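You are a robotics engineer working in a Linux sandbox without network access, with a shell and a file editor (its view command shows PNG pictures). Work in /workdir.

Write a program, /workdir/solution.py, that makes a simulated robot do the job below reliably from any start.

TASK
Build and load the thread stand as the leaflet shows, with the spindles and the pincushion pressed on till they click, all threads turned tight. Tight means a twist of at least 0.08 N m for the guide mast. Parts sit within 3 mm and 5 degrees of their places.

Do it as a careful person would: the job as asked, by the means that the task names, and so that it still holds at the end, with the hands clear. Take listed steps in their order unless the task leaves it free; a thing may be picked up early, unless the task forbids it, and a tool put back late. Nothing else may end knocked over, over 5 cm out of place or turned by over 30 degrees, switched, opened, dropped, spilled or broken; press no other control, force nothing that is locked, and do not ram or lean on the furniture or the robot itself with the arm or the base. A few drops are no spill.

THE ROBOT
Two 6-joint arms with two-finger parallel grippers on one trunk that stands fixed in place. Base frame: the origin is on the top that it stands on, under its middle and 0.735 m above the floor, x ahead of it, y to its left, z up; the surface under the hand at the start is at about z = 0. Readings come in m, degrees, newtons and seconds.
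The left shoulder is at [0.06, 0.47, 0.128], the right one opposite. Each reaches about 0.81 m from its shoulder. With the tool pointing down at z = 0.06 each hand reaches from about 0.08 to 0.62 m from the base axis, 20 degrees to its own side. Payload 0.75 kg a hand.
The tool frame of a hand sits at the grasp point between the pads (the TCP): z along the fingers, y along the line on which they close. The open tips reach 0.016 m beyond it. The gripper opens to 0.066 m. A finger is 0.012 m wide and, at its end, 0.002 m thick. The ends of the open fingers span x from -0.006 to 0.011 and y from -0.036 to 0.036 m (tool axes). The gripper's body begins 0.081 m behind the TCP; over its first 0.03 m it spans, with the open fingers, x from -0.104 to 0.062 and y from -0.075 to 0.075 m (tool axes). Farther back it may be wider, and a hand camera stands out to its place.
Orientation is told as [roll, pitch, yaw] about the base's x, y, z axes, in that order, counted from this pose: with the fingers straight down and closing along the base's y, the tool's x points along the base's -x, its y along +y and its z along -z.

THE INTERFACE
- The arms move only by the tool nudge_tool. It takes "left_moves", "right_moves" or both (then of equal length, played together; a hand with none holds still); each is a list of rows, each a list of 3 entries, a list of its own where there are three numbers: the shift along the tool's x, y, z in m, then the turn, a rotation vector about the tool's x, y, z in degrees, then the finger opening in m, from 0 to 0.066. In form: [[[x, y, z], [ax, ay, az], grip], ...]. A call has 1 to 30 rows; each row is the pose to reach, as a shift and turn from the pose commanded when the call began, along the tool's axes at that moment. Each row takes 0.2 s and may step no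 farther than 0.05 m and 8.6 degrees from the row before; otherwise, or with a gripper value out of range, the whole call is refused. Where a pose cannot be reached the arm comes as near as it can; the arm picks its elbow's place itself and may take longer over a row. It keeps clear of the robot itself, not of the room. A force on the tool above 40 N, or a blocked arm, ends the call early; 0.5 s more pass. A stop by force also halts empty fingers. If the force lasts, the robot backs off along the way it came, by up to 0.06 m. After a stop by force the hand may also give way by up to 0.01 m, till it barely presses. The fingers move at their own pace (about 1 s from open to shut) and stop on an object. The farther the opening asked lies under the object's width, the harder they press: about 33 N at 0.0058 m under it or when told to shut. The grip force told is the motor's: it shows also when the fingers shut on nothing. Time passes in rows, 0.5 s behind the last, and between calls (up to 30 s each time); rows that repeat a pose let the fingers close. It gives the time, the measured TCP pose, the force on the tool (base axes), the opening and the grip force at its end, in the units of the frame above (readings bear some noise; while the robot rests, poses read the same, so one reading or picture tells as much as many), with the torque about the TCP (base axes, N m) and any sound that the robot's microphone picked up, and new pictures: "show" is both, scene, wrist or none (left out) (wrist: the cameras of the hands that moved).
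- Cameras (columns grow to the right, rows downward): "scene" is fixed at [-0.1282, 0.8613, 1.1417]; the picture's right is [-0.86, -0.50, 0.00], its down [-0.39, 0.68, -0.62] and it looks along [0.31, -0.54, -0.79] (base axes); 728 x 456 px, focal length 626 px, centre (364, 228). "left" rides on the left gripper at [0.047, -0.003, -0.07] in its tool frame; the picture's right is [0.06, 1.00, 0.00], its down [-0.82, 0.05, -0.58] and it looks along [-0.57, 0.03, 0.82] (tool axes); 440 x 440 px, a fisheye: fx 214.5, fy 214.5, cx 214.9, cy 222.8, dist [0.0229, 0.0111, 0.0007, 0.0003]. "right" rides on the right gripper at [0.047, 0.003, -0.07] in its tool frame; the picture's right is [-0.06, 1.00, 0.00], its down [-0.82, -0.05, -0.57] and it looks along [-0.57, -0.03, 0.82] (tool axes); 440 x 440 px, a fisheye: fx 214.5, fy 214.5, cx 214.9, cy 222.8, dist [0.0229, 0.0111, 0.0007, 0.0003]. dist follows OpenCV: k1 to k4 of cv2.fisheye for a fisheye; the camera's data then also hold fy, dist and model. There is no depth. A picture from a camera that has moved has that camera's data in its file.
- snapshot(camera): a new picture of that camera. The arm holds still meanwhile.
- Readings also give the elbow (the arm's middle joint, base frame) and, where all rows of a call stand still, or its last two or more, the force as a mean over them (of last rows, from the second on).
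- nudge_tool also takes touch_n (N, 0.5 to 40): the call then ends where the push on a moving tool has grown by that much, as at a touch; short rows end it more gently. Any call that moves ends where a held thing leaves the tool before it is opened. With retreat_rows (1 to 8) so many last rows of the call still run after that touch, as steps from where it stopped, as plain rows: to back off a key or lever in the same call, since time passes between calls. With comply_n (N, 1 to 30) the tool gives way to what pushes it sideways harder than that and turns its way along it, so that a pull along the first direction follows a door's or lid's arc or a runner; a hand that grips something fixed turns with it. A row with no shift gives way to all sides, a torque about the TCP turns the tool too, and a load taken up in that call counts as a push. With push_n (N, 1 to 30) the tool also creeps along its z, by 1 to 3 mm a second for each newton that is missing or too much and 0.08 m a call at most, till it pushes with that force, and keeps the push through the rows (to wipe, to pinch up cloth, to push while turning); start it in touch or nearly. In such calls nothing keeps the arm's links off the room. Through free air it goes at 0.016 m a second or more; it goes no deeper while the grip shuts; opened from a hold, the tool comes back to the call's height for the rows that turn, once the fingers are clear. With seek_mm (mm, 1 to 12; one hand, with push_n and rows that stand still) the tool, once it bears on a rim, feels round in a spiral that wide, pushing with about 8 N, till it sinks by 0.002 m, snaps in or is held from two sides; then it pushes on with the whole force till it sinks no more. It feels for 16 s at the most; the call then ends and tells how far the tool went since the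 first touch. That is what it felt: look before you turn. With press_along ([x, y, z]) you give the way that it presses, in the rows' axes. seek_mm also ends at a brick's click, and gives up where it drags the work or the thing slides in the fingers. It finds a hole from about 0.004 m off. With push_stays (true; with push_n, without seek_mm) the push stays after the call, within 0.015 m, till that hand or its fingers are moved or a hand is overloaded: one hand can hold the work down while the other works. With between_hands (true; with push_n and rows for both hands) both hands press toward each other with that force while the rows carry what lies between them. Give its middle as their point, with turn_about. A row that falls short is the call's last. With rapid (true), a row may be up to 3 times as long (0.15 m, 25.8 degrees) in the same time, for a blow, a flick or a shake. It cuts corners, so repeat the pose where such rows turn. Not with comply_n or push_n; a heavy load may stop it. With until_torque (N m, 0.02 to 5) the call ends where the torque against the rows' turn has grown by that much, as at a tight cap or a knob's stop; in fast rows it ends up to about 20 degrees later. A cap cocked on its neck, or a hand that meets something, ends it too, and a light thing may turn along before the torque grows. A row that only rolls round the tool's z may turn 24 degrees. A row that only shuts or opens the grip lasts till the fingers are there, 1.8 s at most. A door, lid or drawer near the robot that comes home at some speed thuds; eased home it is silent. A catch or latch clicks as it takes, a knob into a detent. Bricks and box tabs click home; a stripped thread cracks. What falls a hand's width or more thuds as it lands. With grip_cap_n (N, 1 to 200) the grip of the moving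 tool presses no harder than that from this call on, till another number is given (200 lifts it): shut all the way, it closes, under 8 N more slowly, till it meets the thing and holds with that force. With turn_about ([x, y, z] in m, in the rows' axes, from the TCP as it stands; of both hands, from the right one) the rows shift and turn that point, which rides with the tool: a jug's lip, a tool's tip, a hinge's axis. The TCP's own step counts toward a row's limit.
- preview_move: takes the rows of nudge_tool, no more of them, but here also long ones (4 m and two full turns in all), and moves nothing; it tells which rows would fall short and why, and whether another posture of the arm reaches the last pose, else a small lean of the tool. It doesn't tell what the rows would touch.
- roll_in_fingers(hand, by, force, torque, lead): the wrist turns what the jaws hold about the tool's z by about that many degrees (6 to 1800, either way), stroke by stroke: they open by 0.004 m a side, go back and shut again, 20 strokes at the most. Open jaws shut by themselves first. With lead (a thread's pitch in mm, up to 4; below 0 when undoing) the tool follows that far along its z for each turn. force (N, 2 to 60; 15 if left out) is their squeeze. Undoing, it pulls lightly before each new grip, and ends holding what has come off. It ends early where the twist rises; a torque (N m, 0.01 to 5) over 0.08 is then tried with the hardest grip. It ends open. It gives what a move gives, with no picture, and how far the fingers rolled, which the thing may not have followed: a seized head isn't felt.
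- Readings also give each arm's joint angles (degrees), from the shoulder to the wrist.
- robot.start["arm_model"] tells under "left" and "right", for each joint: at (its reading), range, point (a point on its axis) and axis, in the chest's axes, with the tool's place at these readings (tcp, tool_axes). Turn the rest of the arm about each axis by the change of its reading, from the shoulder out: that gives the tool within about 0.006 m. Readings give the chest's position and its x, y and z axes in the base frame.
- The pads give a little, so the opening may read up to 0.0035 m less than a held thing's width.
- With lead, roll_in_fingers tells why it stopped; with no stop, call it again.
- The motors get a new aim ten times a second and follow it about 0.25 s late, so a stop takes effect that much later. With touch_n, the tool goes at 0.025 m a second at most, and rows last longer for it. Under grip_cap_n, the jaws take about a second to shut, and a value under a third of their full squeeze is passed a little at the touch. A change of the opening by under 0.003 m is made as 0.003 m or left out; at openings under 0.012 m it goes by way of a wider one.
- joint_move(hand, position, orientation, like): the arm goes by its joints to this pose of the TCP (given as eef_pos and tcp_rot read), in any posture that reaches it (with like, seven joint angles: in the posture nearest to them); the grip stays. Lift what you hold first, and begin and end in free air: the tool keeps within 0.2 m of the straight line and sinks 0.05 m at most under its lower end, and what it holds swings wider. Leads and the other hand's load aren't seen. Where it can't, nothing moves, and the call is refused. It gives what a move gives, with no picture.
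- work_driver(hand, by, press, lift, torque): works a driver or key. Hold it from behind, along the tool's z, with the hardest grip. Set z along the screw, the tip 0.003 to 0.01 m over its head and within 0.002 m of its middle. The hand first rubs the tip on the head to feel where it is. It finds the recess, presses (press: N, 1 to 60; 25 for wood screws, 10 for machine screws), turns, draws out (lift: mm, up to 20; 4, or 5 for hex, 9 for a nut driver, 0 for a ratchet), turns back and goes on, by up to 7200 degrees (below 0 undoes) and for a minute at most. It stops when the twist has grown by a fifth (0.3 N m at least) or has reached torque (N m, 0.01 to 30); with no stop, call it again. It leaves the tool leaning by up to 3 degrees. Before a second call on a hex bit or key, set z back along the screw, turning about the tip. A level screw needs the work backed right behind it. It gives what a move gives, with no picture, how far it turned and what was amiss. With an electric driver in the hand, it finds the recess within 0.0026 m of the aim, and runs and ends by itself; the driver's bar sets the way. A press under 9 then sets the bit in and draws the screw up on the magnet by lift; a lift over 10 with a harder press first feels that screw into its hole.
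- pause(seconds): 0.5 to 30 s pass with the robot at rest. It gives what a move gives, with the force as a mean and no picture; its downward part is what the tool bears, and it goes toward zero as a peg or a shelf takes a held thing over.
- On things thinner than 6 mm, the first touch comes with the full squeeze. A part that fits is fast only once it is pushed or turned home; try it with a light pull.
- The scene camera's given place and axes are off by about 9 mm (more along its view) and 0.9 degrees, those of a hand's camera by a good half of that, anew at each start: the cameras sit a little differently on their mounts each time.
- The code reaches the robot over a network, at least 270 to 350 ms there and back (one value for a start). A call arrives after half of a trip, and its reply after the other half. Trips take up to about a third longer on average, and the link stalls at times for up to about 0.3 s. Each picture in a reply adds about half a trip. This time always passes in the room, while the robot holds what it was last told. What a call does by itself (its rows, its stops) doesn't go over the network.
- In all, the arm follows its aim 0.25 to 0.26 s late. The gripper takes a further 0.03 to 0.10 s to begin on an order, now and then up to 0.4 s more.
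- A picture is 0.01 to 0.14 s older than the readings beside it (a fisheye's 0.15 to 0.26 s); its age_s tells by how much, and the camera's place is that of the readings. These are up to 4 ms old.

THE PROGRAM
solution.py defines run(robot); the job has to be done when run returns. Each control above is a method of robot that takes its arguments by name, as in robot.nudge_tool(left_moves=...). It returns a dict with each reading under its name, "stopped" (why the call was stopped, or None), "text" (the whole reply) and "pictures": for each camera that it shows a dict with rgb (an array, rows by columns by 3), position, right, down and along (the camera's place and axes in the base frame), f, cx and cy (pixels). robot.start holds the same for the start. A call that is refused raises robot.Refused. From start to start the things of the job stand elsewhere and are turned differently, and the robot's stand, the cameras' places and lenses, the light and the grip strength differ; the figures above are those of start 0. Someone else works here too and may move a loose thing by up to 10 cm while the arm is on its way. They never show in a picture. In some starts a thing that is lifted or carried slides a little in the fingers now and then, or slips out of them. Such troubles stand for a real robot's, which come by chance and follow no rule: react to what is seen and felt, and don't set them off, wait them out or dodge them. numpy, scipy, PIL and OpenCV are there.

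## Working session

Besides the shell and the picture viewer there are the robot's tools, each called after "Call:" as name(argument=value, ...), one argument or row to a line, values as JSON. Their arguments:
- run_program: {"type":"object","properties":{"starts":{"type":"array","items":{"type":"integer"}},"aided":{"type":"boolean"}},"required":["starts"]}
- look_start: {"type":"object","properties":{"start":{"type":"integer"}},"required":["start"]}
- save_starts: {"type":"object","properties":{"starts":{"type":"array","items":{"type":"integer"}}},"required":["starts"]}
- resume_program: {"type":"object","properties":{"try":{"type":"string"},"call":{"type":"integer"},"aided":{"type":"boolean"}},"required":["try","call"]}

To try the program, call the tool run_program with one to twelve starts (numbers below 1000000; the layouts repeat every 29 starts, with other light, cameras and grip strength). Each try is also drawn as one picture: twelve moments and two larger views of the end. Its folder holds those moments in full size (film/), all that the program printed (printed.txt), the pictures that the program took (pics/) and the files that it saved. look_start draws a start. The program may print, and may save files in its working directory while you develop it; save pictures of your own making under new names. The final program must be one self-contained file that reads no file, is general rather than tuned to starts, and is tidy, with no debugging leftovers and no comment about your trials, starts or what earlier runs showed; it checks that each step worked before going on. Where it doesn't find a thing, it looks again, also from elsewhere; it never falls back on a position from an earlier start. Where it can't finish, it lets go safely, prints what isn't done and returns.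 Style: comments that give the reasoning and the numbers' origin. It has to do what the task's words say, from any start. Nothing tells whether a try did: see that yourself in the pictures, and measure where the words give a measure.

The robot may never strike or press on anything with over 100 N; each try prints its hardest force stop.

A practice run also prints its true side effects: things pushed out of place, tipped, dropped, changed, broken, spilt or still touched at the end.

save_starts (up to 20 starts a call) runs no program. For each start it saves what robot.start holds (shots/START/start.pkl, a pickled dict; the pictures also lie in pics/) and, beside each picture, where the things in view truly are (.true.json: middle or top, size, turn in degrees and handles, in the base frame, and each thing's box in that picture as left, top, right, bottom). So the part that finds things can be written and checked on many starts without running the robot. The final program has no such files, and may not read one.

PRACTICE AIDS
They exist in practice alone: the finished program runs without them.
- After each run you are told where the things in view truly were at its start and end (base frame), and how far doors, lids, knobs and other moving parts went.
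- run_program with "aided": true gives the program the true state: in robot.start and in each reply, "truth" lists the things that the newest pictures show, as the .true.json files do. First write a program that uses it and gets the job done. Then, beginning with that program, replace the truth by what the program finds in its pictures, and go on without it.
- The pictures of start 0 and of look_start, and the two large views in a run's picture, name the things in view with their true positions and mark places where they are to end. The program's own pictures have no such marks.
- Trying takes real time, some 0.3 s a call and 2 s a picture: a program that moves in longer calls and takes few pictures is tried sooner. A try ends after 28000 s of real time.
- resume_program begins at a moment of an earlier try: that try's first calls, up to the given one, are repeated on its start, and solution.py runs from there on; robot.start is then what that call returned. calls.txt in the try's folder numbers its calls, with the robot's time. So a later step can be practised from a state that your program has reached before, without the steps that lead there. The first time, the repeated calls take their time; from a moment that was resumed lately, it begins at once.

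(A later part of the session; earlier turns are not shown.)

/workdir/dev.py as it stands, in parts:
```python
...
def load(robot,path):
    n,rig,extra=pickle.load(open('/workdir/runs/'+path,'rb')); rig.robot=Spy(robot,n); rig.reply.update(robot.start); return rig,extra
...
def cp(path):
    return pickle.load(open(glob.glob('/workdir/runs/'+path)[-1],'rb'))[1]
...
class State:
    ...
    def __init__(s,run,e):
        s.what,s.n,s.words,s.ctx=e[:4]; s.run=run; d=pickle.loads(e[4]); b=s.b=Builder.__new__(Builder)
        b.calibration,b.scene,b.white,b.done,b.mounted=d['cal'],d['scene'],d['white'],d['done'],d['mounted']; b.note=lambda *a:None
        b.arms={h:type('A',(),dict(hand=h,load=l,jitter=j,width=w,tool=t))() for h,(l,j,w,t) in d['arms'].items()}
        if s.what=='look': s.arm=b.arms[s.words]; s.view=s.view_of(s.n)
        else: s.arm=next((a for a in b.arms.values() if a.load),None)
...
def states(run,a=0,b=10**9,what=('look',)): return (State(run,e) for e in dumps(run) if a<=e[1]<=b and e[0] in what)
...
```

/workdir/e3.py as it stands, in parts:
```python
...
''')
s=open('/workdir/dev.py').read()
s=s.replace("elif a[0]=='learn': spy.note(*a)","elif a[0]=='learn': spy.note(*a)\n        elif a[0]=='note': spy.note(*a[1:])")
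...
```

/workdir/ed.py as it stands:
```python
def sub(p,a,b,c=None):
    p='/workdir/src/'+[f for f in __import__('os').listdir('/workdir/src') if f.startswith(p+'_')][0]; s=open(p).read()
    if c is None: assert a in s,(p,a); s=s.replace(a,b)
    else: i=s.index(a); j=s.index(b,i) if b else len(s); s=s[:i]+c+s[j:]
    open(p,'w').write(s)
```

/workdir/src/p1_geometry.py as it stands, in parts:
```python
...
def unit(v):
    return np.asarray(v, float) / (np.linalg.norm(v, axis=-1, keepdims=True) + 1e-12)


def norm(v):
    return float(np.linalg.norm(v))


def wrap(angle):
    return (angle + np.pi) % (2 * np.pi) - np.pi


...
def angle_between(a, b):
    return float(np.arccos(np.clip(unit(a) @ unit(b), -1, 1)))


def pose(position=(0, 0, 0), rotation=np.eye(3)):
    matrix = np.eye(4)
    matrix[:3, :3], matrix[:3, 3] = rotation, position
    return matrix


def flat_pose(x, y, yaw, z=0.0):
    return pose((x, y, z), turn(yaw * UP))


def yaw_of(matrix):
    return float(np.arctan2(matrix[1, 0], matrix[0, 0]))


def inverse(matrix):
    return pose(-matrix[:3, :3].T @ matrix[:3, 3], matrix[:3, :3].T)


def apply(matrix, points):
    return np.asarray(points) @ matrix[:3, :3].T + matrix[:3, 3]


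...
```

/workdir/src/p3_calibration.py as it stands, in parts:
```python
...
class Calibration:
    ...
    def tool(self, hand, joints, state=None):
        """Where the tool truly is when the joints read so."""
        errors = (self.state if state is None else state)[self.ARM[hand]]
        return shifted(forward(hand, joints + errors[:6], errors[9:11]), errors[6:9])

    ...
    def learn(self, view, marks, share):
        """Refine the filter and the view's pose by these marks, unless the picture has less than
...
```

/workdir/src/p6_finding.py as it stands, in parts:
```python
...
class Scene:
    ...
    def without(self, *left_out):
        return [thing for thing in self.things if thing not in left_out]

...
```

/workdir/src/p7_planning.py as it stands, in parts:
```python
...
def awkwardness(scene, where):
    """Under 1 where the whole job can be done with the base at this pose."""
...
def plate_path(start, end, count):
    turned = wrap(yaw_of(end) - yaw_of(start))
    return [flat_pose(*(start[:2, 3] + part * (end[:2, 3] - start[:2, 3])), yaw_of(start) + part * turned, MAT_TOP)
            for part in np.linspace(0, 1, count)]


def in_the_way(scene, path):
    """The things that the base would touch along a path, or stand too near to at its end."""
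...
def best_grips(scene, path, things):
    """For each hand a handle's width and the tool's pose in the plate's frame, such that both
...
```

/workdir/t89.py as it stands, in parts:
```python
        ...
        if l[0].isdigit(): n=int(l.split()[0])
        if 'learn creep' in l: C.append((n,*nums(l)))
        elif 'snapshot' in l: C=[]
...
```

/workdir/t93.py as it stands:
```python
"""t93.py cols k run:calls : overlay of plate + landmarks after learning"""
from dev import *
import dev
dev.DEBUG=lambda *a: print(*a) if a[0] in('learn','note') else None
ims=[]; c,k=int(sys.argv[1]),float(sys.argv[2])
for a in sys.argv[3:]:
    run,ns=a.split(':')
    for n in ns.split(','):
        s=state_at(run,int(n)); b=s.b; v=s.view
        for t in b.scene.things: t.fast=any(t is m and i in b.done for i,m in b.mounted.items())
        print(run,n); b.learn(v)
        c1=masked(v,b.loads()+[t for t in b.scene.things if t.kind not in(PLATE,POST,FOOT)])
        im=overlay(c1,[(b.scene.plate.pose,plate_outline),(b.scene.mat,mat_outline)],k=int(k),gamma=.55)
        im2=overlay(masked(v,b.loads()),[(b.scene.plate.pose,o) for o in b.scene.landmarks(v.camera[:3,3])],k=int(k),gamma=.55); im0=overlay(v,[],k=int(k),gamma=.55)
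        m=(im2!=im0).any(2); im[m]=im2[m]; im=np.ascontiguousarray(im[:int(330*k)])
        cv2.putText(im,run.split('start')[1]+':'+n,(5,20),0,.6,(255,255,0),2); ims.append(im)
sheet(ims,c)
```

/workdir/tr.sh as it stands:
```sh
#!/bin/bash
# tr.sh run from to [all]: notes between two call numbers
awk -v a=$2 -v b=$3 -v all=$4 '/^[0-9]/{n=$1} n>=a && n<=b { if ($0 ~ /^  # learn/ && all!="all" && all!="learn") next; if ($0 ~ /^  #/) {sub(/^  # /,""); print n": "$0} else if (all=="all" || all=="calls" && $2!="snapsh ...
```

View /workdir/v/m.png

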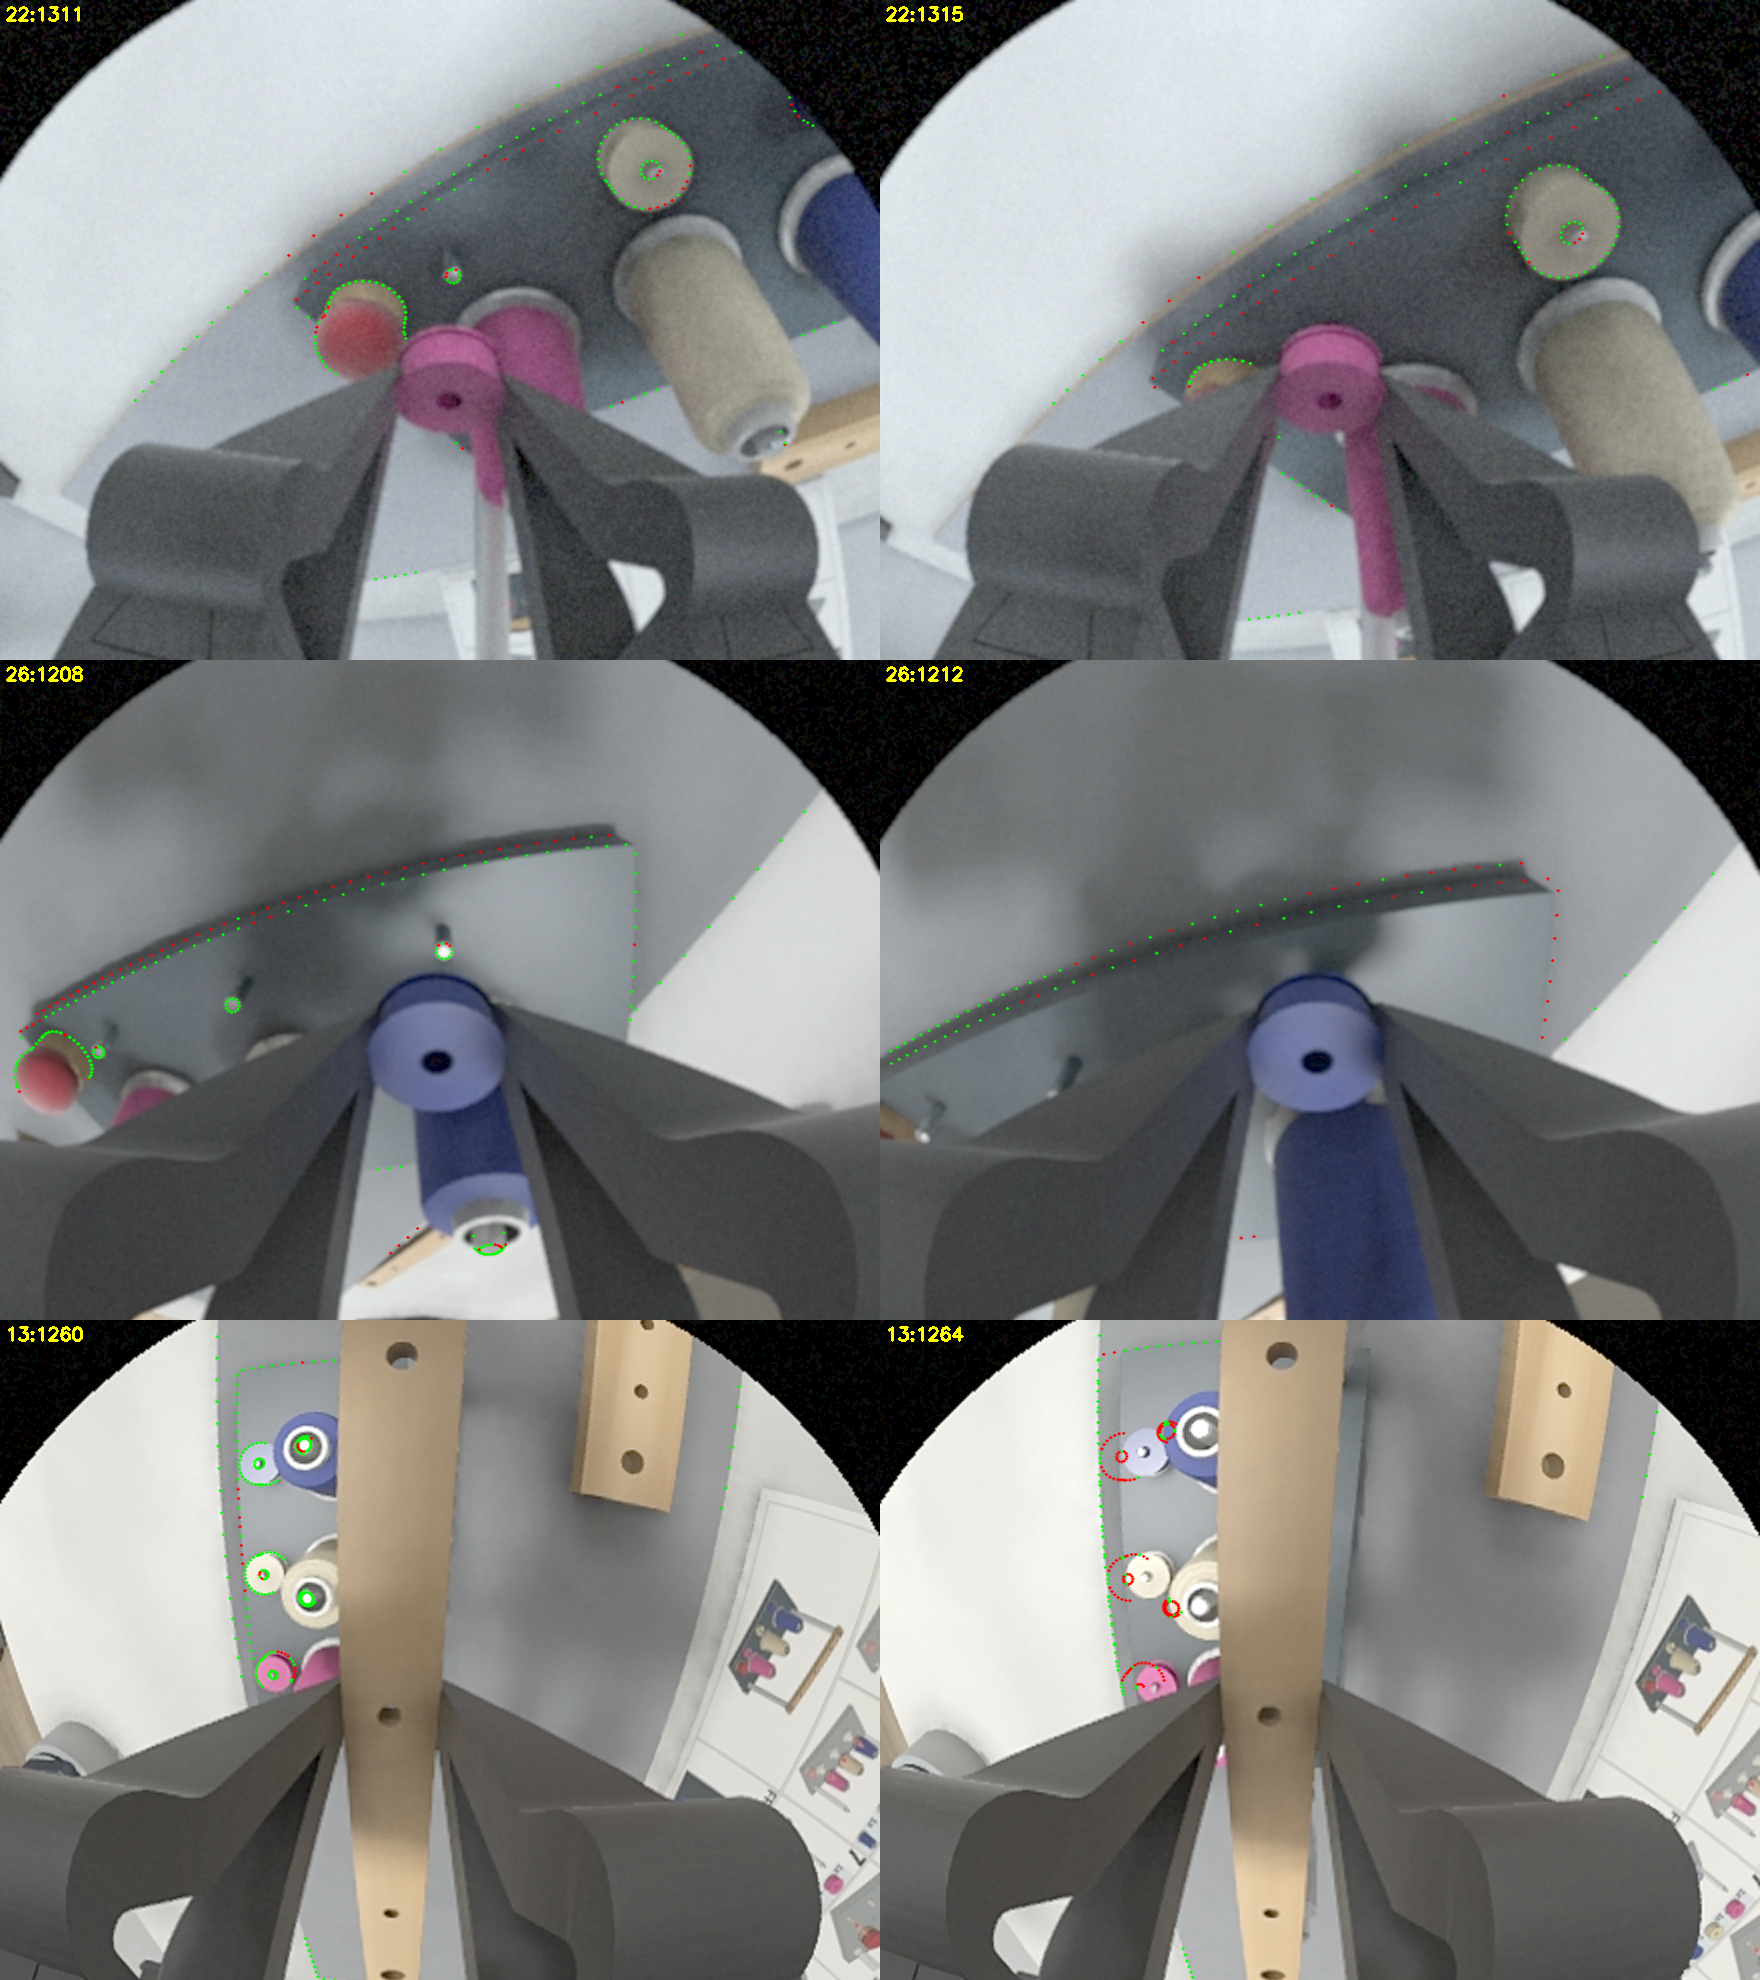

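```bash
cd /workdir && cat > /tmp/e.py <<'E'
import sys; sys.path.insert(0,'/workdir')
from ed import sub
sub('p6','''                rays = np.linspace(apply(thing.pose, edges[:, :3]), eye, 60, axis=1)
''','''                # Points that lie within about 3 px of each other tell no more than one.
                edges = edges[np.unique(np.round(70 * unit(apply(thing.pose, edges[:, :3]) - eye)), True, axis=0)[1]]
                rays = np.linspace(apply(thing.pose, edges[:, :3]), eye, 60, axis=1)
''')
E
python3 /tmp/e.py; python3 - <<'E'
s=open('/workdir/dev.py').read()
s=s.replace("b.note=lambda *a:None\n","b.note=lambda *a:None\n        for i,m in b.mounted.items(): m.fast=i in b.done\n")
open('/workdir/dev.py','w').write(s)
E
(time python3 t88.py 031_start13 250 1300 > /tmp/a13.txt; python3 t88.py 031_start26 330 1400 > /tmp/a26.txt; python3 t88.py 031_start2 280 1400 > /tmp/a2.txt ) 2>&1 | grep real & (python3 t88.py 031_start22 280 1500 > /tmp/a22.txt;  python3 t88.py 031_start23 350 1500 > /tmp/a23.txt; python3 t88.py 031_start6 330 1600 > /tmp/a6.txt); wait; for i in 13 26 2 22 23 6; do echo == $i; cut -c1-420 /tmp/a$i.txt | grep -v ":$"; done
```

```text
real	0m22.074s
== 13

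276 pincushion right: (-0.5,0.6)-2 (-1.0,-0.1)OK
337 spindle left: (-0.1,-0.6)-0 (-0.9,1.2)OK
400 spindle left: (0.7,-0.5)-1 (-0.3,0.2)OK
449 spindle left: (-0.4,-0.4)-1 (-0.0,-0.0)-1 (-0.8,-1.1)-1 (0.5,1.4)OK
533 cone holder left: (0.2,0.7)OK
600 cone holder left: (0.9,0.3)1 (0.2,0.5)OK
657 cone holder left: (1.3,-0.1)-1 (-0.4,0.2)1 (-2.8,-7.8)OK
803 blue cone left: (-0.4,-0.8)OK
848 beige cone left: (0.4,1.7)OK
897 pink cone right: (5.4,-7.3)OK
968 pink cone left: (-0.7,-0.9)OK
1043 blue bobbin left: (-0.3,1.0)OK
1130 beige bobbin left: (0.2,-0.5)OK
1208 pink bobbin left: (-0.2,0.4)OK
1255 guide bar left: (-0.3,-11.3)4 (-0.2,-11.7)1
plate [284.74 176.75 -89.78] old [273.11 176.31 -88.88]
== 26

362 pincushion right: (0.7,0.6)0 (0.4,0.4)-2 (0.8,-0.6)-0 (-0.3,-0.8)OK
473 spindle left: N[-5.5 -8.2 -1.5] (-0.5,1.0)OK
515 spindle left: (-0.3,0.6)OK
558 spindle left: (-0.7,0.2)-0 (-0.4,0.1)OK
632 cone holder left: (0.5,2.9)OK
698 cone holder left: (0.1,-0.2)OK
739 cone holder left: (0.2,-0.4)-0 (-1.3,0.0)-1 (-1.5,0.8)OK
821 blue cone right: (-2.0,-7.2)OK
889 blue cone right: (-2.6,-5.0)OK (1.1,-0.8)2 (-2.9,0.9)OK
971 beige cone right: (0.5,0.4)-2 (-2.2,1.5)1 (0.1,-4.8)OK (-0.2,0.5)1 (-7.5,1.2)OK
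1152 pink cone left: (0.2,1.2)OK
1203 blue bobbin right: (0.6,-4.9)-0 (-0.4,-4.1)1 (-0.1,-5.1)0 (0.5,-3.8)1 (-1.0,-4.7)1 (0.9,-4.5)1 (-0.1,-2.4)1 (-0.4,-5.8)1 (2.4,-3.5)-0 (-1.6,-3.0)-3 (1.1,-5.6)1 (0.7,-3.2)1
plate [319.16  61.33  40.99] old [321.62  58.14  41.04]
== 2

335 pincushion left: (-0.9,0.3)OK
378 spindle left: (-0.0,0.5)OK
419 spindle left: (-0.6,0.7)OK
468 spindle left: (-0.0,0.7)-2 (-1.1,1.2)OK
520 cone holder left: (-0.2,0.2)0 (1.6,0.6)OK
594 cone holder left: (0.5,1.8)OK
639 cone holder left: (7.0,-1.8)OK
720 blue cone left: (-0.4,-0.0)OK
793 beige cone left: (0.3,0.8)OK
869 pink cone left: (0.4,0.9)OK
949 blue bobbin left: (0.2,0.4)OK
1024 beige bobbin left: (-0.4,0.2)OK
1136 pink bobbin left: (0.1,0.4)OK
1184 guide bar left: (-0.9,0.4)1 (-0.6,1.4)-1 (-0.8,-0.2)1 (-1.5,0.5)8 (0.3,0.4)0
plate [308.13 167.05 104.55] old [307.58 167.19 104.35]
== 22

291 pincushion right: (-0.9,-0.4)OK
335 spindle left: (0.0,0.1)OK
386 spindle left: (0.0,0.7)0 (0.6,0.9)1 (1.2,-0.4)-1 (0.4,1.0)-0 (-0.3,0.3)OK
497 spindle left: (-0.6,-0.0)2 (-1.1,0.3)1 (0.4,-0.3)0 (1.2,2.1)0 (-0.6,0.2)-1 (0.2,-0.2)1 (-0.5,1.4)1 (-1.5,-0.6)OK
666 cone holder left: (0.0,0.1)-0 (-0.9,1.0)-0 (-1.2,-2.3)OK
756 cone holder left: (-1.1,0.3)OK
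795 cone holder left: (1.7,-2.1)-0 (0.2,-7.7)OK
892 blue cone left: (2.4,0.7)OK
968 beige cone left: (1.4,0.6)OK
1019 pink cone right: (-0.1,-0.5)0 (-0.4,0.5)OK
1119 blue bobbin left: (-1.0,1.2)OK
1205 beige bobbin left: (0.6,1.2)2 (-0.4,1.1)OK
1306 pink bobbin left: (1.0,-1.2)2 (-0.8,-0.2)1 (-0.1,-1.2)2 (0.8,-0.1)2 (-0.8,0.3)2 (0.1,-0.1)-1 (-0.1,1.3)3 (-1.1,-0.7)2 (0.7,1.1)3 (-2.4,-0.2)2
plate [287.9  175.71 -89.5 ] old [287.85 176.43 -89.37]
== 23

365 pincushion left: (0.0,-0.1)1 (-0.3,-0.1)0 (-0.7,0.1)1 (0.1,1.0)OK
451 spindle left: (0.5,0.7)-0 (-0.6,-0.7)OK
519 spindle left: (-0.7,-0.8)0 (-0.7,-0.2)0 (0.3,0.9)OK
590 spindle left: (0.2,-0.1)OK
633 cone holder left: (-0.5,0.7)OK
673 cone holder left: (-0.5,0.3)1 (-0.6,-0.0)OK
728 cone holder left: (0.5,0.8)OK
768 blue cone right: (-6.5,-11.1)OK
831 blue cone left: (5.9,-0.4)OK (0.6,0.8)OK
899 beige cone right: (-0.3,0.5)OK
997 pink cone left: (1.2,-0.3)OK
1046 blue bobbin right: (-0.2,-0.6)OK
1122 beige bobbin left: (1.0,-1.4)1 (0.4,-0.2)1 (0.5,-2.0)-1 (-0.0,-1.1)1 (-0.4,-1.4)1 (0.3,-1.6)1 (0.7,-0.3)1 (-1.8,-2.9)0 (1.3,-1.5)1 (-0.9,-0.6)1 (0.9,-2.9)-2 (0.3,-0.8)1 (-1.1,-2.5)0 (2.0,-1.4)-1 (-0.3,-0.1)1 (-0.4,-3.4)-0 (2.0,-0.8)-2 (-1.4,-1.4)2 (2.6,-2.6)2 (1.4,0.7)2
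plate [299.43 109.65  77.34] old [300.53 110.12  77.24]
== 6

340 pincushion left: ?350 (0.4,-0.3)-1 (-0.8,0.4)-2 (-0.5,-0.5)-2 (0.8,-0.2)OK
434 spindle left: (0.0,-0.1)OK
482 spindle left: (-0.1,-0.1)OK
526 spindle left: (-0.7,-0.3)OK
568 cone holder left: (-1.3,-0.8)-2 (-0.6,-0.2)OK
621 cone holder left: (-0.3,-0.2)-0 (-0.1,0.9)OK
683 cone holder left: (-0.3,0.2)OK
725 blue cone right: (-0.4,0.8)-2 (-12.7,-2.0)OK
841 blue cone left: (-0.2,-0.9)-0 (-1.4,1.7)OK N[ 3.7  0.7 -0.1]
935 beige cone left: (-0.9,0.4)OK
1023 pink cone left: (-1.3,-0.1)1 (-3.3,1.2)0 (-0.6,-2.5)OK (-1.5,0.2)OK
1147 blue bobbin left: (-0.1,-0.5)-0 (-0.8,-1.2)-1 (-0.5,-1.3)-0 (0.1,0.9)OK
1267 beige bobbin left: (-0.6,-1.3)-0 (0.0,-0.6)2 (-1.2,-2.4)-0 (0.4,0.1)OK
1398 pink bobbin left: (-0.6,-0.5)0 (-0.5,-0.7)-0 (-1.0,-0.6)OK
1482 guide bar left: (-0.5,-0.7)-1 (-0.2,-0.2)-0 (-0.6,0.1)5 (-0.1,0.9)OK
plate [326.48 143.69  89.62] old [326.51 143.58  89.63]
```

```bash
cd /workdir && cat > t94.py <<'E'
"""t94.py RUN a b: true vs estimated offset of the load from its place, at looks"""
from dev import *
run=sys.argv[1]; a,z=int(sys.argv[2]),int(sys.argv[3])
f=open(f'runs/{run}/log.pkl','rb'); T={}
while True:
    try: n,name,k,r=pickle.load(f)
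    except EOFError: break
    if name=='snapshot' and r.get('truth'): T[n]=r['truth']
NAME={'bobbin':'large metal bobbin','cone':'quilting thread cone','holder':'cone holder','bar':'thread guide bar','spindle':'steel spindle','mast':'guide mast','pincushion':'red pincushion'}
for s in states(run,a,z):
    if not s.arm.load or s.n not in T: continue
    b=s.b; v=s.view; b.learn(v); L=s.arm.load; tr=T[s.n]
    P=[t for t in tr if t['name']=='thread stand base']; est=v.tool@L.in_hand; mid=apply(est,L.kind.middle)
    C=[t for t in tr if t['name']==NAME[L.kind.name.split()[-1]] and norm(t['centre']-mid)<.02]
    if not P or not C: continue
    p=P[0]; M=flat_pose(*p['centre'][:2],p['yaw']*DEG,MAT_TOP)
    e=apply(inverse(b.scene.plate.pose),mid); d=np.array(C[0]['centre'])-p['centre']; d[2]=C[0]['centre'][2]-MAT_TOP; t=b.scene.plate.pose[:3,:3].T@d
    print(s.n,'est',e/MM,'true-est',(t-e)/MM,'tilt est %.1f true'%(angle_between(est[:3,2],UP)/DEG),C[0]['tilt'],'plate',(p['centre'][:2]-b.scene.plate.pose[:2,3])/MM,p['yaw'],'%.1f'%(yaw_of(b.scene.plate.pose)/DEG),'lean %.0f'%(angle_between(v.tool[:3,2],-UP)/DEG))
E
python3 t94.py 031_start22 1306 1420; python3 t94.py 031_start23 1122 1200;  python3 pk.py 031_start22 1260 1700 | cut -c1-900
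```

```text
1309 est [ 174.67 -129.99   67.31] true-est [0.86 3.93 0.69] tilt est 0.5 true 1 plate [-6.81  6.2 ] -88.0 -89.3 lean 20
1311 est [ 69.24 -46.3   74.48] true-est [0.28 0.56 1.52] tilt est 0.5 true 1 plate [-6.82  5.97] -88.0 -89.4 lean 21
1313 est [ 66.57 -46.28  50.17] true-est [-0.03  0.59  1.83] tilt est 0.1 true 0 plate [-6.89  5.99] -88.0 -89.4 lean 21
1315 est [ 67.17 -48.76  39.14] true-est [0.29 0.01 1.86] tilt est 1.3 true 1 plate [-6.86  5.89] -88.0 -89.4 lean 20
1327 est [ 67.03 -46.5   51.2 ] true-est [0.47 0.75 1.8 ] tilt est 0.3 true 0 plate [-6.88  5.94] -88.0 -89.4 lean 21
1329 est [ 68.61 -44.28  40.64] true-est [-0.09  0.53  2.36] tilt est 0.8 true 1 plate [-6.88  5.85] -88.0 -89.4 lean 20
1347 est [ 66.51 -45.76  50.19] true-est [-0.01  0.02  1.81] tilt est 0.1 true 0 plate [-6.86  5.8 ] -88.0 -89.4 lean 21
1349 est [ 69.44 -47.23  40.69] true-est [0.04 0.45 2.31] tilt est 0.8 true 1 plate [-6.86  5.81] -88.0 -89.4 lean 20
1362 est [ 68.31 -46.41  51.53] true-est [0.2  0.66 1.47] tilt est 0.3 true 0 plate [-6.87  5.79] -88.0 -89.4 lean 21
1364 est [ 69.37 -45.86  40.35] true-est [0.13 0.09 1.65] tilt est 1.1 true 2 plate [-6.86  5.77] -88.0 -89.4 lean 19
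1380 est [ 67.26 -45.19  53.56] true-est [0.26 0.46 1.44] tilt est 0.7 true 0 plate [-6.85  5.74] -88.0 -89.4 lean 21
1382 est [ 65.89 -46.1   38.28] true-est [-0.38  0.37  1.72] tilt est 1.2 true 2 plate [-6.86  5.7 ] -88.0 -89.4 lean 19
1402 est [ 69.02 -47.55  52.09] true-est [-0.52  0.8   1.91] tilt est 0.2 true 0 plate [-6.87  5.7 ] -88.0 -89.4 lean 20
1404 est [ 70.72 -47.24  41.46] true-est [-0.23  0.46  2.54] tilt est 0.4 true 1 plate [-6.86  5.69] -88.0 -89.4 lean 20
1125 est [-181.11  123.37   66.96] true-est [0.71 0.14 1.04] tilt est 1.1 true 1 plate [-1.88  1.88] 77.0 77.4 lean 10
1128 est [  0.55 -45.81  69.05] true-est [ 0.58 -0.07  0.95] tilt est 0.3 true 1 plate [-1.81  2.39] 77.0 77.3 lean 10
1130 est [ -2.01 -48.    52.41] true-est [ 0.85 -1.46 -0.41] tilt est 0.1 true 0 plate [-2.    2.39] 77.0 77.3 lean 8
1132 est [  0.01 -49.55  39.64] true-est [ 0.25 -1.65  1.36] tilt est 0.2 true 1 plate [-2.13  2.41] 77.0 77.3 lean 8
1143 est [ -1.25 -47.55  52.7 ] true-est [ 1.09 -1.69  1.3 ] tilt est 0.5 true 1 plate [-2.16  2.47] 77.0 77.3 lean 8
1145 est [ -3.4  -48.67  43.3 ] true-est [ 0.53 -2.21  1.7 ] tilt est 0.4 true 1 plate [-2.29  2.46] 77.0 77.3 lean 7
1158 est [  0.98 -50.04  52.25] true-est [ 0.5  -1.91  1.75] tilt est 0.4 true 1 plate [-2.29  2.59] 77.0 77.3 lean 7
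1160 est [ -1.34 -50.96  43.93] true-est [ 0.88 -1.43  1.07] tilt est 0.3 true 1 plate [-2.32  2.62] 77.0 77.3 lean 7
1179 est [ -1.28 -49.21  53.58] true-est [ 0.38 -1.23  1.42] tilt est 0.6 true 2 plate [-2.33  2.65] 77.0 77.3 lean 7
1181 est [ -0.54 -48.41  40.71] true-est [ 0.39 -0.84  1.29] tilt est 0.3 true 1 plate [-2.35  2.64] 77.0 77.3 lean 7
1200 est [ -1.64 -48.23  53.21] true-est [ 0.52 -1.23  1.79] tilt est 0.7 true 2 plate [-2.34  2.69] 77.0 77.3 lean 7
seat4.0/.74 | aside | 1275 PinBobR0 | 1306 PinBobL20 1 0 1 1 2 -2 2 2 2 1 2 1 2 4 3 0 1 -1 1 3 !!1661 the pink bobbin doesn't go on 4 1
```

```bash
cd /workdir && W=130 ./tr.sh 031_start22 1316 1400 learn | grep -E "creep|peck" | sed 's/learn creep//' | head -75
```

```text
1316:  [0.96 2.02 -4.26] behind 1.7 False [1.3 -5. 0. ]
1317:  [0.52 0.97 -3.82] behind 0.0 True [2.3 -4. 0.4]
1318:  [-0.59 -0.91 -1.95] behind 0.0 True [2.1 -4.6 0.3]
1319:  [-0.93 -0.89 -1.95] behind 0.8 True [0.5 -3.9 0.7]
1320:  [-1.39 0.14 -1.62] behind 1.3 True [1.1 -3.4 -0.6]
1321:  [0.38 0.36 -0.93] behind 1.4 True [2.4 -3.8 1.1]
1322:  [1.01 0.74 0.07] behind 1.2 True [1. -4.5 1.3]
1323:  [1.01 0.83 0.17] behind 1.9 True [1. -2.9 1.4]
1324:  [0.86 1.38 1.36] behind 1.5 True [0.4 -4.7 4.2]
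1324: peck pink bobbin 0 [1.37 -0.88] sunk 1.4 [0.4 -4.7 4.2]
1330:  [-0.56 0.81 -5.29] behind 0.0 False [1. -2. -1.2]
1331:  [-0.56 0.71 -5.19] behind 0.0 False [1.1 -1.9 0.3]
1332:  [-0.57 1.15 -5.31] behind 0.0 False [1.2 -2.4 1.9]
1333:  [0.12 -0.49 -3.3 ] behind 0.0 False [1.3 -3.4 1. ]
1334:  [0.67 -0.48 -0.52] behind 0.0 False [1.2 -3.6 0.7]
1335:  [-0.38 -1.04 -0.85] behind 0.0 False [-0.2 3.1 -1.4]
1336:  [0.14 -1.04 -0.94] behind 0.0 False [0.2 1.2 -2.8]
1337:  [0.15 -0.84 -1.14] behind 0.0 False [0.2 1.2 -2.2]
1338:  [-0.16 -0.22 -2.04] behind 0.4 False [-1. 3.1 -2.1]
1339:  [0.46 1.27 -2.3 ] behind 1.5 True [1.9 -3.3 0.6]
1340:  [0.61 1.63 -2.04] behind 2.0 True [0.8 -3.7 1.4]
1341:  [0.7 1.32 -1.54] behind 2.3 True [1.7 -3.8 0.7]
1342:  [0.57 -0.28 0.14] behind 1.5 True [1.7 -3. 0.2]
1343:  [0.66 -0.49 0.34] behind 2.1 True [1.5 -3.6 0.9]
1344:  [0.42 0.17 0.1 ] behind 3.1 True [1.5 -2.3 0.4]
1344: peck pink bobbin 1 [-0.2 -0.09] sunk 0.1 [1.5 -2.3 0.4]
1350:  [-0.98 1.45 -5.94] behind 0.0 False [1.6 -2.5 1.5]
1351:  [-0.77 0.59 -5.11] behind 0.0 False [1.9 -3.9 1.6]
1352:  [-0.5 -0.02 -3.62] behind 0.0 False [2.4 -3.6 1.8]
1353:  [0.2 -0.33 -2.9 ] behind 0.6 False [0.6 -3.6 1. ]
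1354:  [0.54 0.59 -2.3 ] behind 1.3 False [0.9 -3. 1.7]
1355:  [0.7 1.03 -1.83] behind 1.6 True [0.5 -3. 2.4]
1356:  [0.4 -0.58 0.09] behind 0.5 True [0.4 -2.9 1.1]
1357:  [0.4 -0.59 0.29] behind 1.1 True [0.8 -2.2 2.2]
1358:  [0.48 0.04 1.39] behind 0.8 True [-0.1 -2.2 5.9]
1359:  [0.25 0.2 1.33] behind 1.6 True [-0.1 -2.5 5.7]
1359: peck pink bobbin 2 [0.26 -0.95] sunk 1.3 [-0.1 -2.5 5.7]
1365:  [-0.89 1.05 -5.56] behind 0.0 False [-0.2 -0.6 -0.2]
1366:  [-0.49 0.46 -4.17] behind 0.0 False [2. -3.3 0.2]
1367:  [-0.01 -0.32 -3.1 ] behind 0.0 False [2.3 -5.2 0.8]
1368:  [0.28 -0.4 -1.28] behind 0.0 False [2. -4.6 -0.1]
1369:  [0.39 -0.4 -1.28] behind 0.0 False [0.1 0.2 -0.8]
1370:  [-0.76 -0.33 -1.63] behind 0.0 False [-0.3 2.7 -2.7]
1371:  [-0.04 -0.24 -1.83] behind 0.3 False [-1.2 3.2 -2.5]
1372:  [-0.71 0.83 -1.98] behind 1.2 True [1.5 -3.9 0.7]
1373:  [0.21 1.25 -1.71] behind 1.7 True [0.4 -3. 1.4]
1374:  [0.59 0.03 -0.42] behind 1.2 True [1. -4.8 0.5]
1375:  [0.67 0.47 -0.35] behind 2.0 True [0.3 -2.7 1.5]
1376:  [0.95 -0.13 0.54] behind 1.9 True [0.2 -3.6 1.4]
1377:  [0.42 0.64 1.25] behind 2.0 True [1.3 -4. 3.7]
1377: peck pink bobbin 3 [1.16 0.25] sunk 1.2 [1.3 -4. 3.7]
1383:  [0.11 -0.46 -2.71] behind 0.1 False [2.2 -3.4 1. ]
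1384:  [0.02 0.67 -1.98] behind 0.5 False [1.8 -3.7 1.1]
1385:  [0.12 0.57 -1.88] behind 0.8 False [2.2 -4. 0.2]
1386:  [0.22 0.37 -1.78] behind 1.0 False [2. -3.3 0. ]
1387:  [0.2 0.61 -1.62] behind 1.0 False [1.5 -2.8 1. ]
1388:  [0.67 -1.14 -0.62] behind 0.0 False [1. -0.9 -1.2]
1389:  [0.26 -1.62 -0.93] behind 0.0 False [-0.6 2.2 -1.6]
1390:  [-0.18 0.49 -2.42] behind 0.8 False [-0.2 1.5 -0.4]
1391:  [0.16 0.57 -1.46] behind 0.7 False [1.2 -5.2 0.3]
1392:  [0.25 0.36 -1.16] behind 0.2 False [2.7 -4.7 -0.6]
1393:  [0. -0.23 -0.47] behind 0.4 True [1.4 -3.4 0. ]
1394:  [-0.1 -0.46 -0.44] behind 1.1 True [1. -1.9 -0.8]
1395:  [-0.09 -0.47 0.07] behind 1.4 True [2.2 -3.8 1.1]
1396:  [-0.09 -0.11 1.53] behind 0.8 True [1.5 -4. 4.1]
1397:  [-0.1 0.2 1.52] behind 1.6 True [1.5 -3.5 1.1]
1398:  [-0.1 0.2 1.52] behind 2.4 True [1.4 -3.5 2. ]
1399:  [-0.66 0.46 1.49] behind 3.2 True [1.7 -3. 1.9]
1399: peck pink bobbin 4 [-0.51 0.48] sunk 1.5 [1.7 -3. 1.9]
```

```bash
cd /workdir && python3 pk.py 031_start22 1300 9999 | cut -c1-1200; python3 - <<'E'
import re,numpy as np,cv2
im=np.full((700,1400,3),255,np.uint8)
for j,(run,key) in enumerate((('031_start22','pink bobbin'),('031_start23','beige bobbin'))):
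  cv2.circle(im,(350+700*j,350),60,(200,200,200),1); cv2.circle(im,(350+700*j,350),120,(200,200,200),1); cv2.circle(im,(350+700*j,350),240,(200,200,200),1)
  for l in open(f'/workdir/runs/{run}/trace.txt'):
    if l.startswith('  # peck '+key):
        x=[float(v) for v in re.findall(r'-?\d+\.?\d*',l)]
        cv2.putText(im,'%.0f'%x[3],(int(345+700*j+60*x[1]),int(355-60*x[2])),0,.5,(0,0,255) if x[3]>2.5 else (0,0,0),1)
cv2.imwrite('/workdir/v/m.png',im)
E
```

```text
| 1306 PinBobL20 1 0 1 1 2 -2 2 2 2 1 2 1 2 4 3 0 1 -1 1 3 !!1661 the pink bobbin doesn't go on 4 1 -4 4 1 IH[-0.2 -0. 0.4 0.1 -3. -0. ] 0.63 0.64 -3 1 2 2 1 2 2 2 -3 2 2 2 2 2 3 !!2029 the pink bobbin doesn't go on 2 2 2 3 -1 2 3 -0 2 2 0 -0 6 d2 seat3.2/.16 seat3.0/.10 seat3.1/.16 !!2309 the pink bobbin isn't in its place seat0.0/.00 seat0.7/.05 seat0.7/.05 | 2329 PinBobL20 -1 -3 -1 -1 -1 -2 -1 -1 -1 -1 -1 -1 -1 -1 -1 -1 -1 -1 -1 -1 !!2609 the pink bobbin doesn't go on -1 -1 -1 -1 -1 -1 -1 -1 -1 -1 -1 -1 -1 -1 -1 -1 -1 -1 -1 -1 !!2877 the pink bobbin doesn't go on -1 -1 -1 -1 -1 -1 -1 -1 -1 -1 -1 -1 -1 -1 -1 -1 -1 -1 -1 -1 !!3171 the pink bobbin doesn't go on -1 -1 -2 -1 -1 -1 -1 -1 -1 -1 -1 -1 -1 -1 -1 -1 -1 -1 -1 -1 !!3438 the pink bobbin doesn't go on -0 -3 0 -1 -1 -1 -1 -1 -1 -1 -1 -1 -1 -1 -2 -2 -1 -1 -1 -1 !!3736 the pink bobbin doesn't go on -2 -1 -2 -1 -1 -1 -2 -1 -1 -2 -1 -1 -1 -1 -1 -3 -2 -2 -2 -2 !!3970 the pink bobbin doesn't go on -2 -2 -2 -2 -2 -2 -2 -2 -2 -2 -2 -2 -1 -2 -2 -2 -2 -2 -2 -2 !!4204 the pink bobbin doesn't go on IH[-2.3 0.1 3.7 -0. -0.7 -0. ] 0.52 0.69
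```

View /workdir/v/m.png

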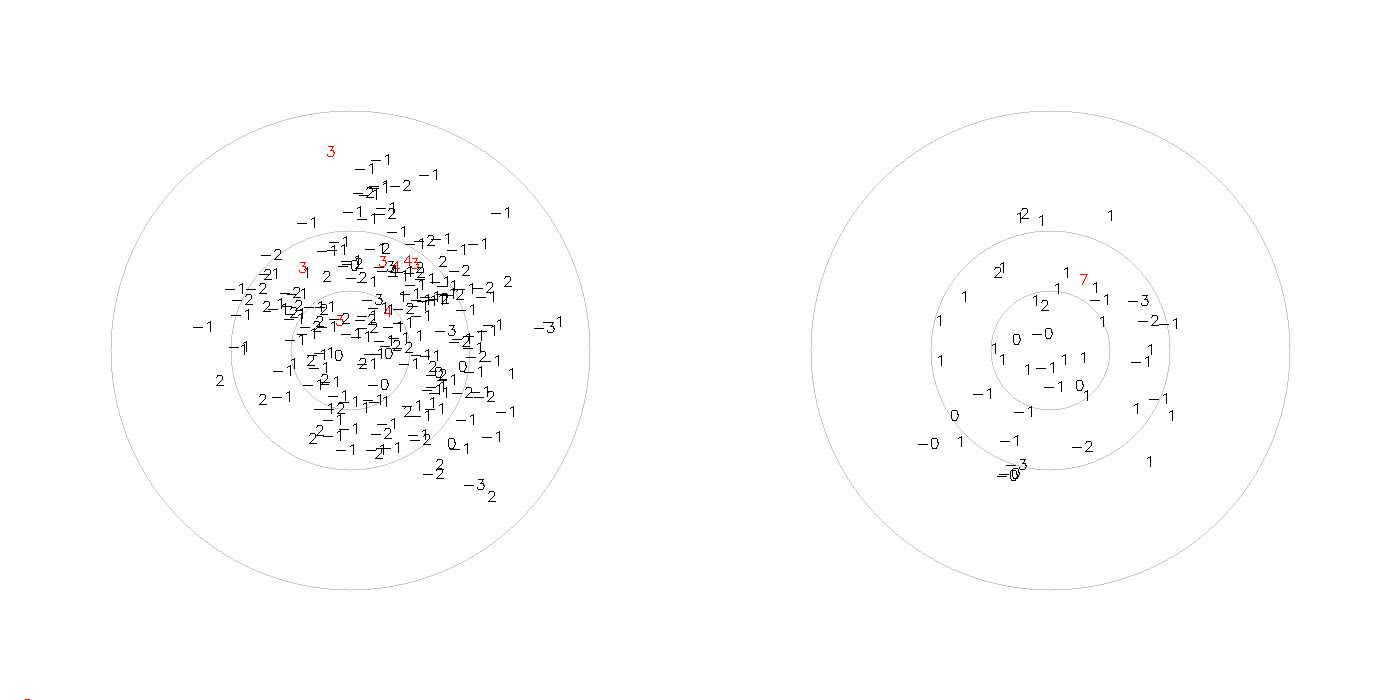

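```bash
cd /workdir && python3 t88.py 031_start22 1300 2700 | cut -c1-1500; python3 t94.py 031_start22 2260 2380; python3 t93.py 3 1 031_start22:2279,2281,2305,2307,2321,2334
```

```text
1306 pink bobbin left: (1.1,-1.3)2 (-0.7,-0.3)1 (-0.1,-1.2)2 (0.8,-0.2)2 (-0.8,0.3)2 (0.2,-0.1)-1 (-0.0,1.3)3 (-1.0,-0.7)2 (0.8,1.1)3 (-2.4,-0.2)2 (0.0,-1.9)2 (0.6,0.6)2 (-1.9,-1.0)2 (0.4,0.5)4 (-0.5,0.3)4 (1.5,-1.8)1 (1.6,0.5)2 (-2.5,1.0)-0 (2.5,-0.5)2 (0.2,1.4)5 (0.5,1.3)6 (-0.9,1.2)2 (0.6,1.3)-3 (1.1,1.5)6 (-3.7,-7.8)2 (-1.2,-7.4)-2 (-2.2,-7.0)2 (-1.8,-8.7)2 (-2.9,-7.0)3 (-3.7,-7.0)2 (-1.1,-9.6)3 (-3.1,-6.4)3 (-3.4,-7.9)3 (0.6,-7.4)-2 (-4.0,-6.3)3 (-3.4,-9.0)3 (-1.0,-6.2)3 (-4.0,-6.7)3 (-0.4,-10.1)3 (-2.7,-4.4)3 (-3.5,-7.2)3 (-2.4,-7.8)3 (-3.3,-9.1)3 (-1.8,-6.1)4 (-2.8,-7.2)-0 (-1.3,-7.8)3 (-3.0,-6.3)3 (-2.4,-8.0)1 (0.2,-6.4)3 (-5.0,-8.0)3 (-1.2,-7.9)1 (-2.5,-6.2)0 (-8.1,-13.3)OK
2329 pink bobbin left: (-1.1,-6.9)-0 (-1.3,-5.7)-2 (-0.7,-7.8)0 (-0.8,-6.3)0 (-2.9,-6.7)-0
plate [287.11 176.49 -89.73] old [281.77 177.33 -91.11]
2271 est [ 64.73 -53.5   51.01] true-est [-0.99 -1.79  2.99] tilt est 0.2 true 3 plate [-6.35  6.14] -89.0 -89.7 lean 17
2273 est [ 64.8  -48.22  40.98] true-est [-1.75 -6.59  3.02] tilt est 1.0 true 4 plate [-0.74  5.  ] -89.0 -91.1 lean 16
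2332 est [ 55.91 -63.7   93.84] true-est [1.8  2.43 0.16] tilt est 0.3 true 0 plate [-6.22  6.69] -89.0 -89.7 lean 20
2334 est [ 68.29 -54.1   74.29] true-est [ 1.62  2.98 -1.29] tilt est 0.4 true 0 plate [-6.47  6.47] -89.0 -89.9 lean 19
2336 est [ 66.88 -46.08  50.75] true-est [ 2.07 -3.63 -0.75] tilt est 0.2 true 1 plate [-0.77  6.16] -89.0 -91.1 lean 20
2338 est [ 67.38 -47.53  38.44] true-est [ 1.6  -3.17 -1.44] tilt est 1.3 true 1 plate [-0.77  5.96] -89.0 -91.1 lean 19
2346 est [ 67.29 -53.02  52.47] true-est [ 2.55  2.8  -0.47] tilt est 0.3 true 1 plate [-6.43  6.42] -89.0 -89.8 lean 20
2348 est [ 68.14 -45.95  39.68] true-est [ 1.82 -3.73 -0.68] tilt est 0.9 true 1 plate [-0.77  5.87] -89.0 -91.1 lean 19
2366 est [ 67.04 -53.15  51.26] true-est [ 1.74  2.86 -0.26] tilt est 0.4 true 1 plate [-6.4   6.53] -89.0 -89.8 lean 20
2368 est [ 68.4  -49.5   39.62] true-est [ 1.62 -3.18 -0.62] tilt est 1.0 true 1 plate [-0.77  5.81] -89.0 -91.1 lean 19
2377 est [ 68.77 -46.28  50.35] true-est [ 1.19 -3.39 -1.35] tilt est 0.2 true 1 plate [-0.78  5.81] -89.0 -91.1 lean 20
2379 est [ 68.88 -45.21  40.12] true-est [ 2.06 -3.44 -1.12] tilt est 1.4 true 1 plate [-0.77  5.81] -89.0 -91.1 lean 19Traceback (most recent call last):
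  File "/workdir/t93.py", line 9, in <module>
    s=state_at(run,int(n)); b=s.b; v=s.view
  File "/workdir/dev.py", line 178, in state_at
    def state_at(run,n,what='look'): return next(states(run,n,n,(what,)))
                                            ~~~~^^^^^^^^^^^^^^^^^^^^^^^^^
StopIteration
```

```bash
cd /workdir && grep -H "slipped\|left the tool" runs/0{2[3-9],3*}_*/trace.txt | cut -c1-60,150-330 | head -20; for r in runs/03[01]_*; do echo -n "$(basename $r) picks $(grep -c '# pick' $r/trace.txt): "; grep "# in hand" $r/trace.txt | python3 -c "
import sys,re
o=[]
for l in sys.stdin:
    x=[float(v) for v in re.findall(r'-?\d+\.?\d*',l)]
    if abs(x[2])>3.5 and x[-1]>.55: o.append('%s%.0f'%(l.split()[3][:3],x[2]))
print(*o)"; done; grep -h "heard" runs/03*/trace.txt | sed 's/.*heard: //' | cut -c1-40 | sort | uniq -c
```

```text
runs/025_start4/trace.txt:  # TROUBLE the cone holder slippe
runs/026_start3/trace.txt:339 nudge_tool {'left_moves': 17} 0.0 f25 STOP:stopped in row 17 (left hand): the held thing left the tool; the commanded pose is now the measured one stopped in row 17 (left hand): the held thing left the tool; the
runs/026_start3/trace.txt:  # TROUBLE the spindle slipped ou
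runs/026_start7/trace.txt:95 nudge_tool {'left_moves': 30, ', -0.03, 0.05] w0.0 f20 STOP:stopped in row 22 (left hand): the held thing left the tool; the commanded pose is now the measured one stopped in row 22 (left hand): the held thing le
runs/030_start0/trace.txt:968 nudge_tool {'left_moves': 12} .0 f26 STOP:stopped in row 8 (left hand): the held thing left the tool; the commanded pose is now the measured one stopped in row 8 (left hand): the held thing left the tool; the co
runs/030_start0/trace.txt:  # TROUBLE the cone holder slippe
runs/030_start7/trace.txt:121 nudge_tool {'left_moves': 6, '0.1, -0.02] w0.0 f19 STOP:stopped in row 6 (left hand): the held thing left the tool; the commanded pose is now the measured one stopped in row 6 (left hand): the held thing left th
runs/031_start11/trace.txt:104 nudge_tool {'left_moves': 11,, -0.02, -0.02] w0.0 f26 STOP:stopped in row 4 (left hand): the held thing left the tool; the commanded pose is now the measured one stopped in row 4 (left hand): the held thing lef
030_start0 picks 33: con4 con5 pin5
030_start1 picks 19: spi-4
030_start3 picks 29: 
030_start4 picks 25: con5
030_start7 picks 14: 
030_start8 picks 20: 
031_start11 picks 2: 
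031_start13 picks 23: 
031_start16 picks 2: 
031_start17 picks 0: 
031_start2 picks 24: 
031_start22 picks 21: pin4
031_start23 picks 22: 
031_start26 picks 18: 
031_start5 picks 23: 
031_start6 picks 26: pin-4
     53 pop
      1 pop stopped in row 14 (right hand): the 
    105 snap
```

```bash
cd /workdir && grep "found\|slide\|slid\|TROUBLE" runs/031_start17/trace.txt | head -22 | cut -c1-150; cat > t95.py <<'E'
from dev import *
import dev
b=cp(sys.argv[1]); sc=b.scene
start=sc.plate.pose; print(start[:3,3],yaw_of(start)/DEG,awkwardness(sc,start))
options=[]
for x, y, yaw in itertools.product(np.arange(0.24, 0.42, 0.012), np.arange(0.0, 0.32, 0.016), DEG * np.arange(0, 360, 15)):
    end, turned = flat_pose(x, y, yaw, MAT_TOP), abs(wrap(yaw - yaw_of(start)))
    if turned < 110 * DEG and np.linalg.norm(apply(end, STUDS)[:, :2] - SHOULDER["left"][:2], axis=1).max() < 0.56:
        options.append((4 * awkwardness(sc, end) + 1.5 * turned + 5 * norm(end[:3, 3] - start[:3, 3]), end))
for cost,end in sorted(options,key=lambda o:o[0])[:300:25]:
    path=plate_path(start,end,7); bl=in_the_way(sc,path); print('%.1f'%cost,end[:2,3],'%.0f'%(yaw_of(end)/DEG),[t.kind.name for t in bl],best_grips(sc,path,sc.without(*bl))[0])
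for h in SIDE:
    print(h,[ '%.3f'%norm(apply(start,p)[:2]-SHOULDER[h][:2]) for p,_,_ in HANDLES])
E
python3 t95.py '031_start17/cp_found*'
```

```text
  # found rack [471.66 333.97  21.  ] tilt 0 merit 0.86
  # found guide bar [291.35 414.65  13.5 ] tilt 0 merit 0.90
  # found blue cone [ 534.99 -286.98   44.  ] tilt 0 merit 0.74
  # found pink cone [ 402.9 -444.8   35. ] tilt 0 merit 0.72
  # found pincushion [ 213.63 -138.95   23.  ] tilt 0 merit 0.57
  # found beige cone [ 417.32 -150.79   44.  ] tilt 0 merit 0.79
  # found blue bobbin [ 353.21 -127.34   14.5 ] tilt 0 merit 0.90
  # found pink bobbin [ 374.71 -361.01   14.5 ] tilt 0 merit 0.93
  # found beige bobbin [315.74 -73.37  14.5 ] tilt 0 merit 0.91
  # found cone holder [432.37 483.69  24.  ] tilt 0 merit 0.92
  # found cone holder [376.13 474.57  24.  ] tilt 0 merit 0.88
  # found cone holder [467.5  549.33  15.  ] tilt 0 merit 0.78
  # checkpoint found_41 41
  # TROUBLE the base can't be slid to where the left hand reaches both studs
  # TROUBLE the base can't be slid to where the left hand reaches both studs
  # TROUBLE the base can't be slid to where the left hand reaches both studs
  # TROUBLE the base can't be slid to where the left hand reaches both studs
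  # TROUBLE the base can't be slid to where the left hand reaches both studs
  # TROUBLE the base can't be slid to where the left hand reaches both studs
  # TROUBLE the base can't be slid to where the left hand reaches both studs
  # TROUBLE the base can't be slid to where the left hand reaches both studs
  # TROUBLE the base can't be slid to where the left hand reaches both studs
[0.44 0.07 0.01] -84.34808908652451 66.44560919051372
1.0 [0.31 0.19] -90 ['rack', 'guide bar'] 0.49428682169077454
1.5 [0.3  0.21] -90 ['rack', 'guide bar'] 0.4929481703634476
2.1 [0.34 0.26] -90 ['rack', 'guide bar'] 1.4320911035757307
2.7 [0.31 0.21] -105 ['rack', 'guide bar'] 0.5502690270343349
3.3 [0.32 0.18] -45 ['rack', 'guide bar'] 0.8078925213229173
3.9 [0.3  0.18] -30 ['rack'] 1.5083311095878578
4.8 [0.35 0.3 ] -90 ['rack', 'guide bar', 'cone holder'] inf
5.4 [0.32 0.24] -105 ['rack', 'guide bar'] 1.4132478474619614
6.1 [0.32 0.16] -45 ['rack', 'guide bar'] 0.4546975094853609
6.9 [0.3  0.19] -30 ['rack', 'guide bar'] 1.97630638774167
7.8 [0.31 0.22] -45 ['rack', 'guide bar'] 1.6984581504758607
8.8 [0.35 0.16] -15 ['rack'] inf
left ['0.471', '0.583', '0.505', '0.669', '0.621']
right ['0.686', '0.578', '0.774', '0.617', '0.550']
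```

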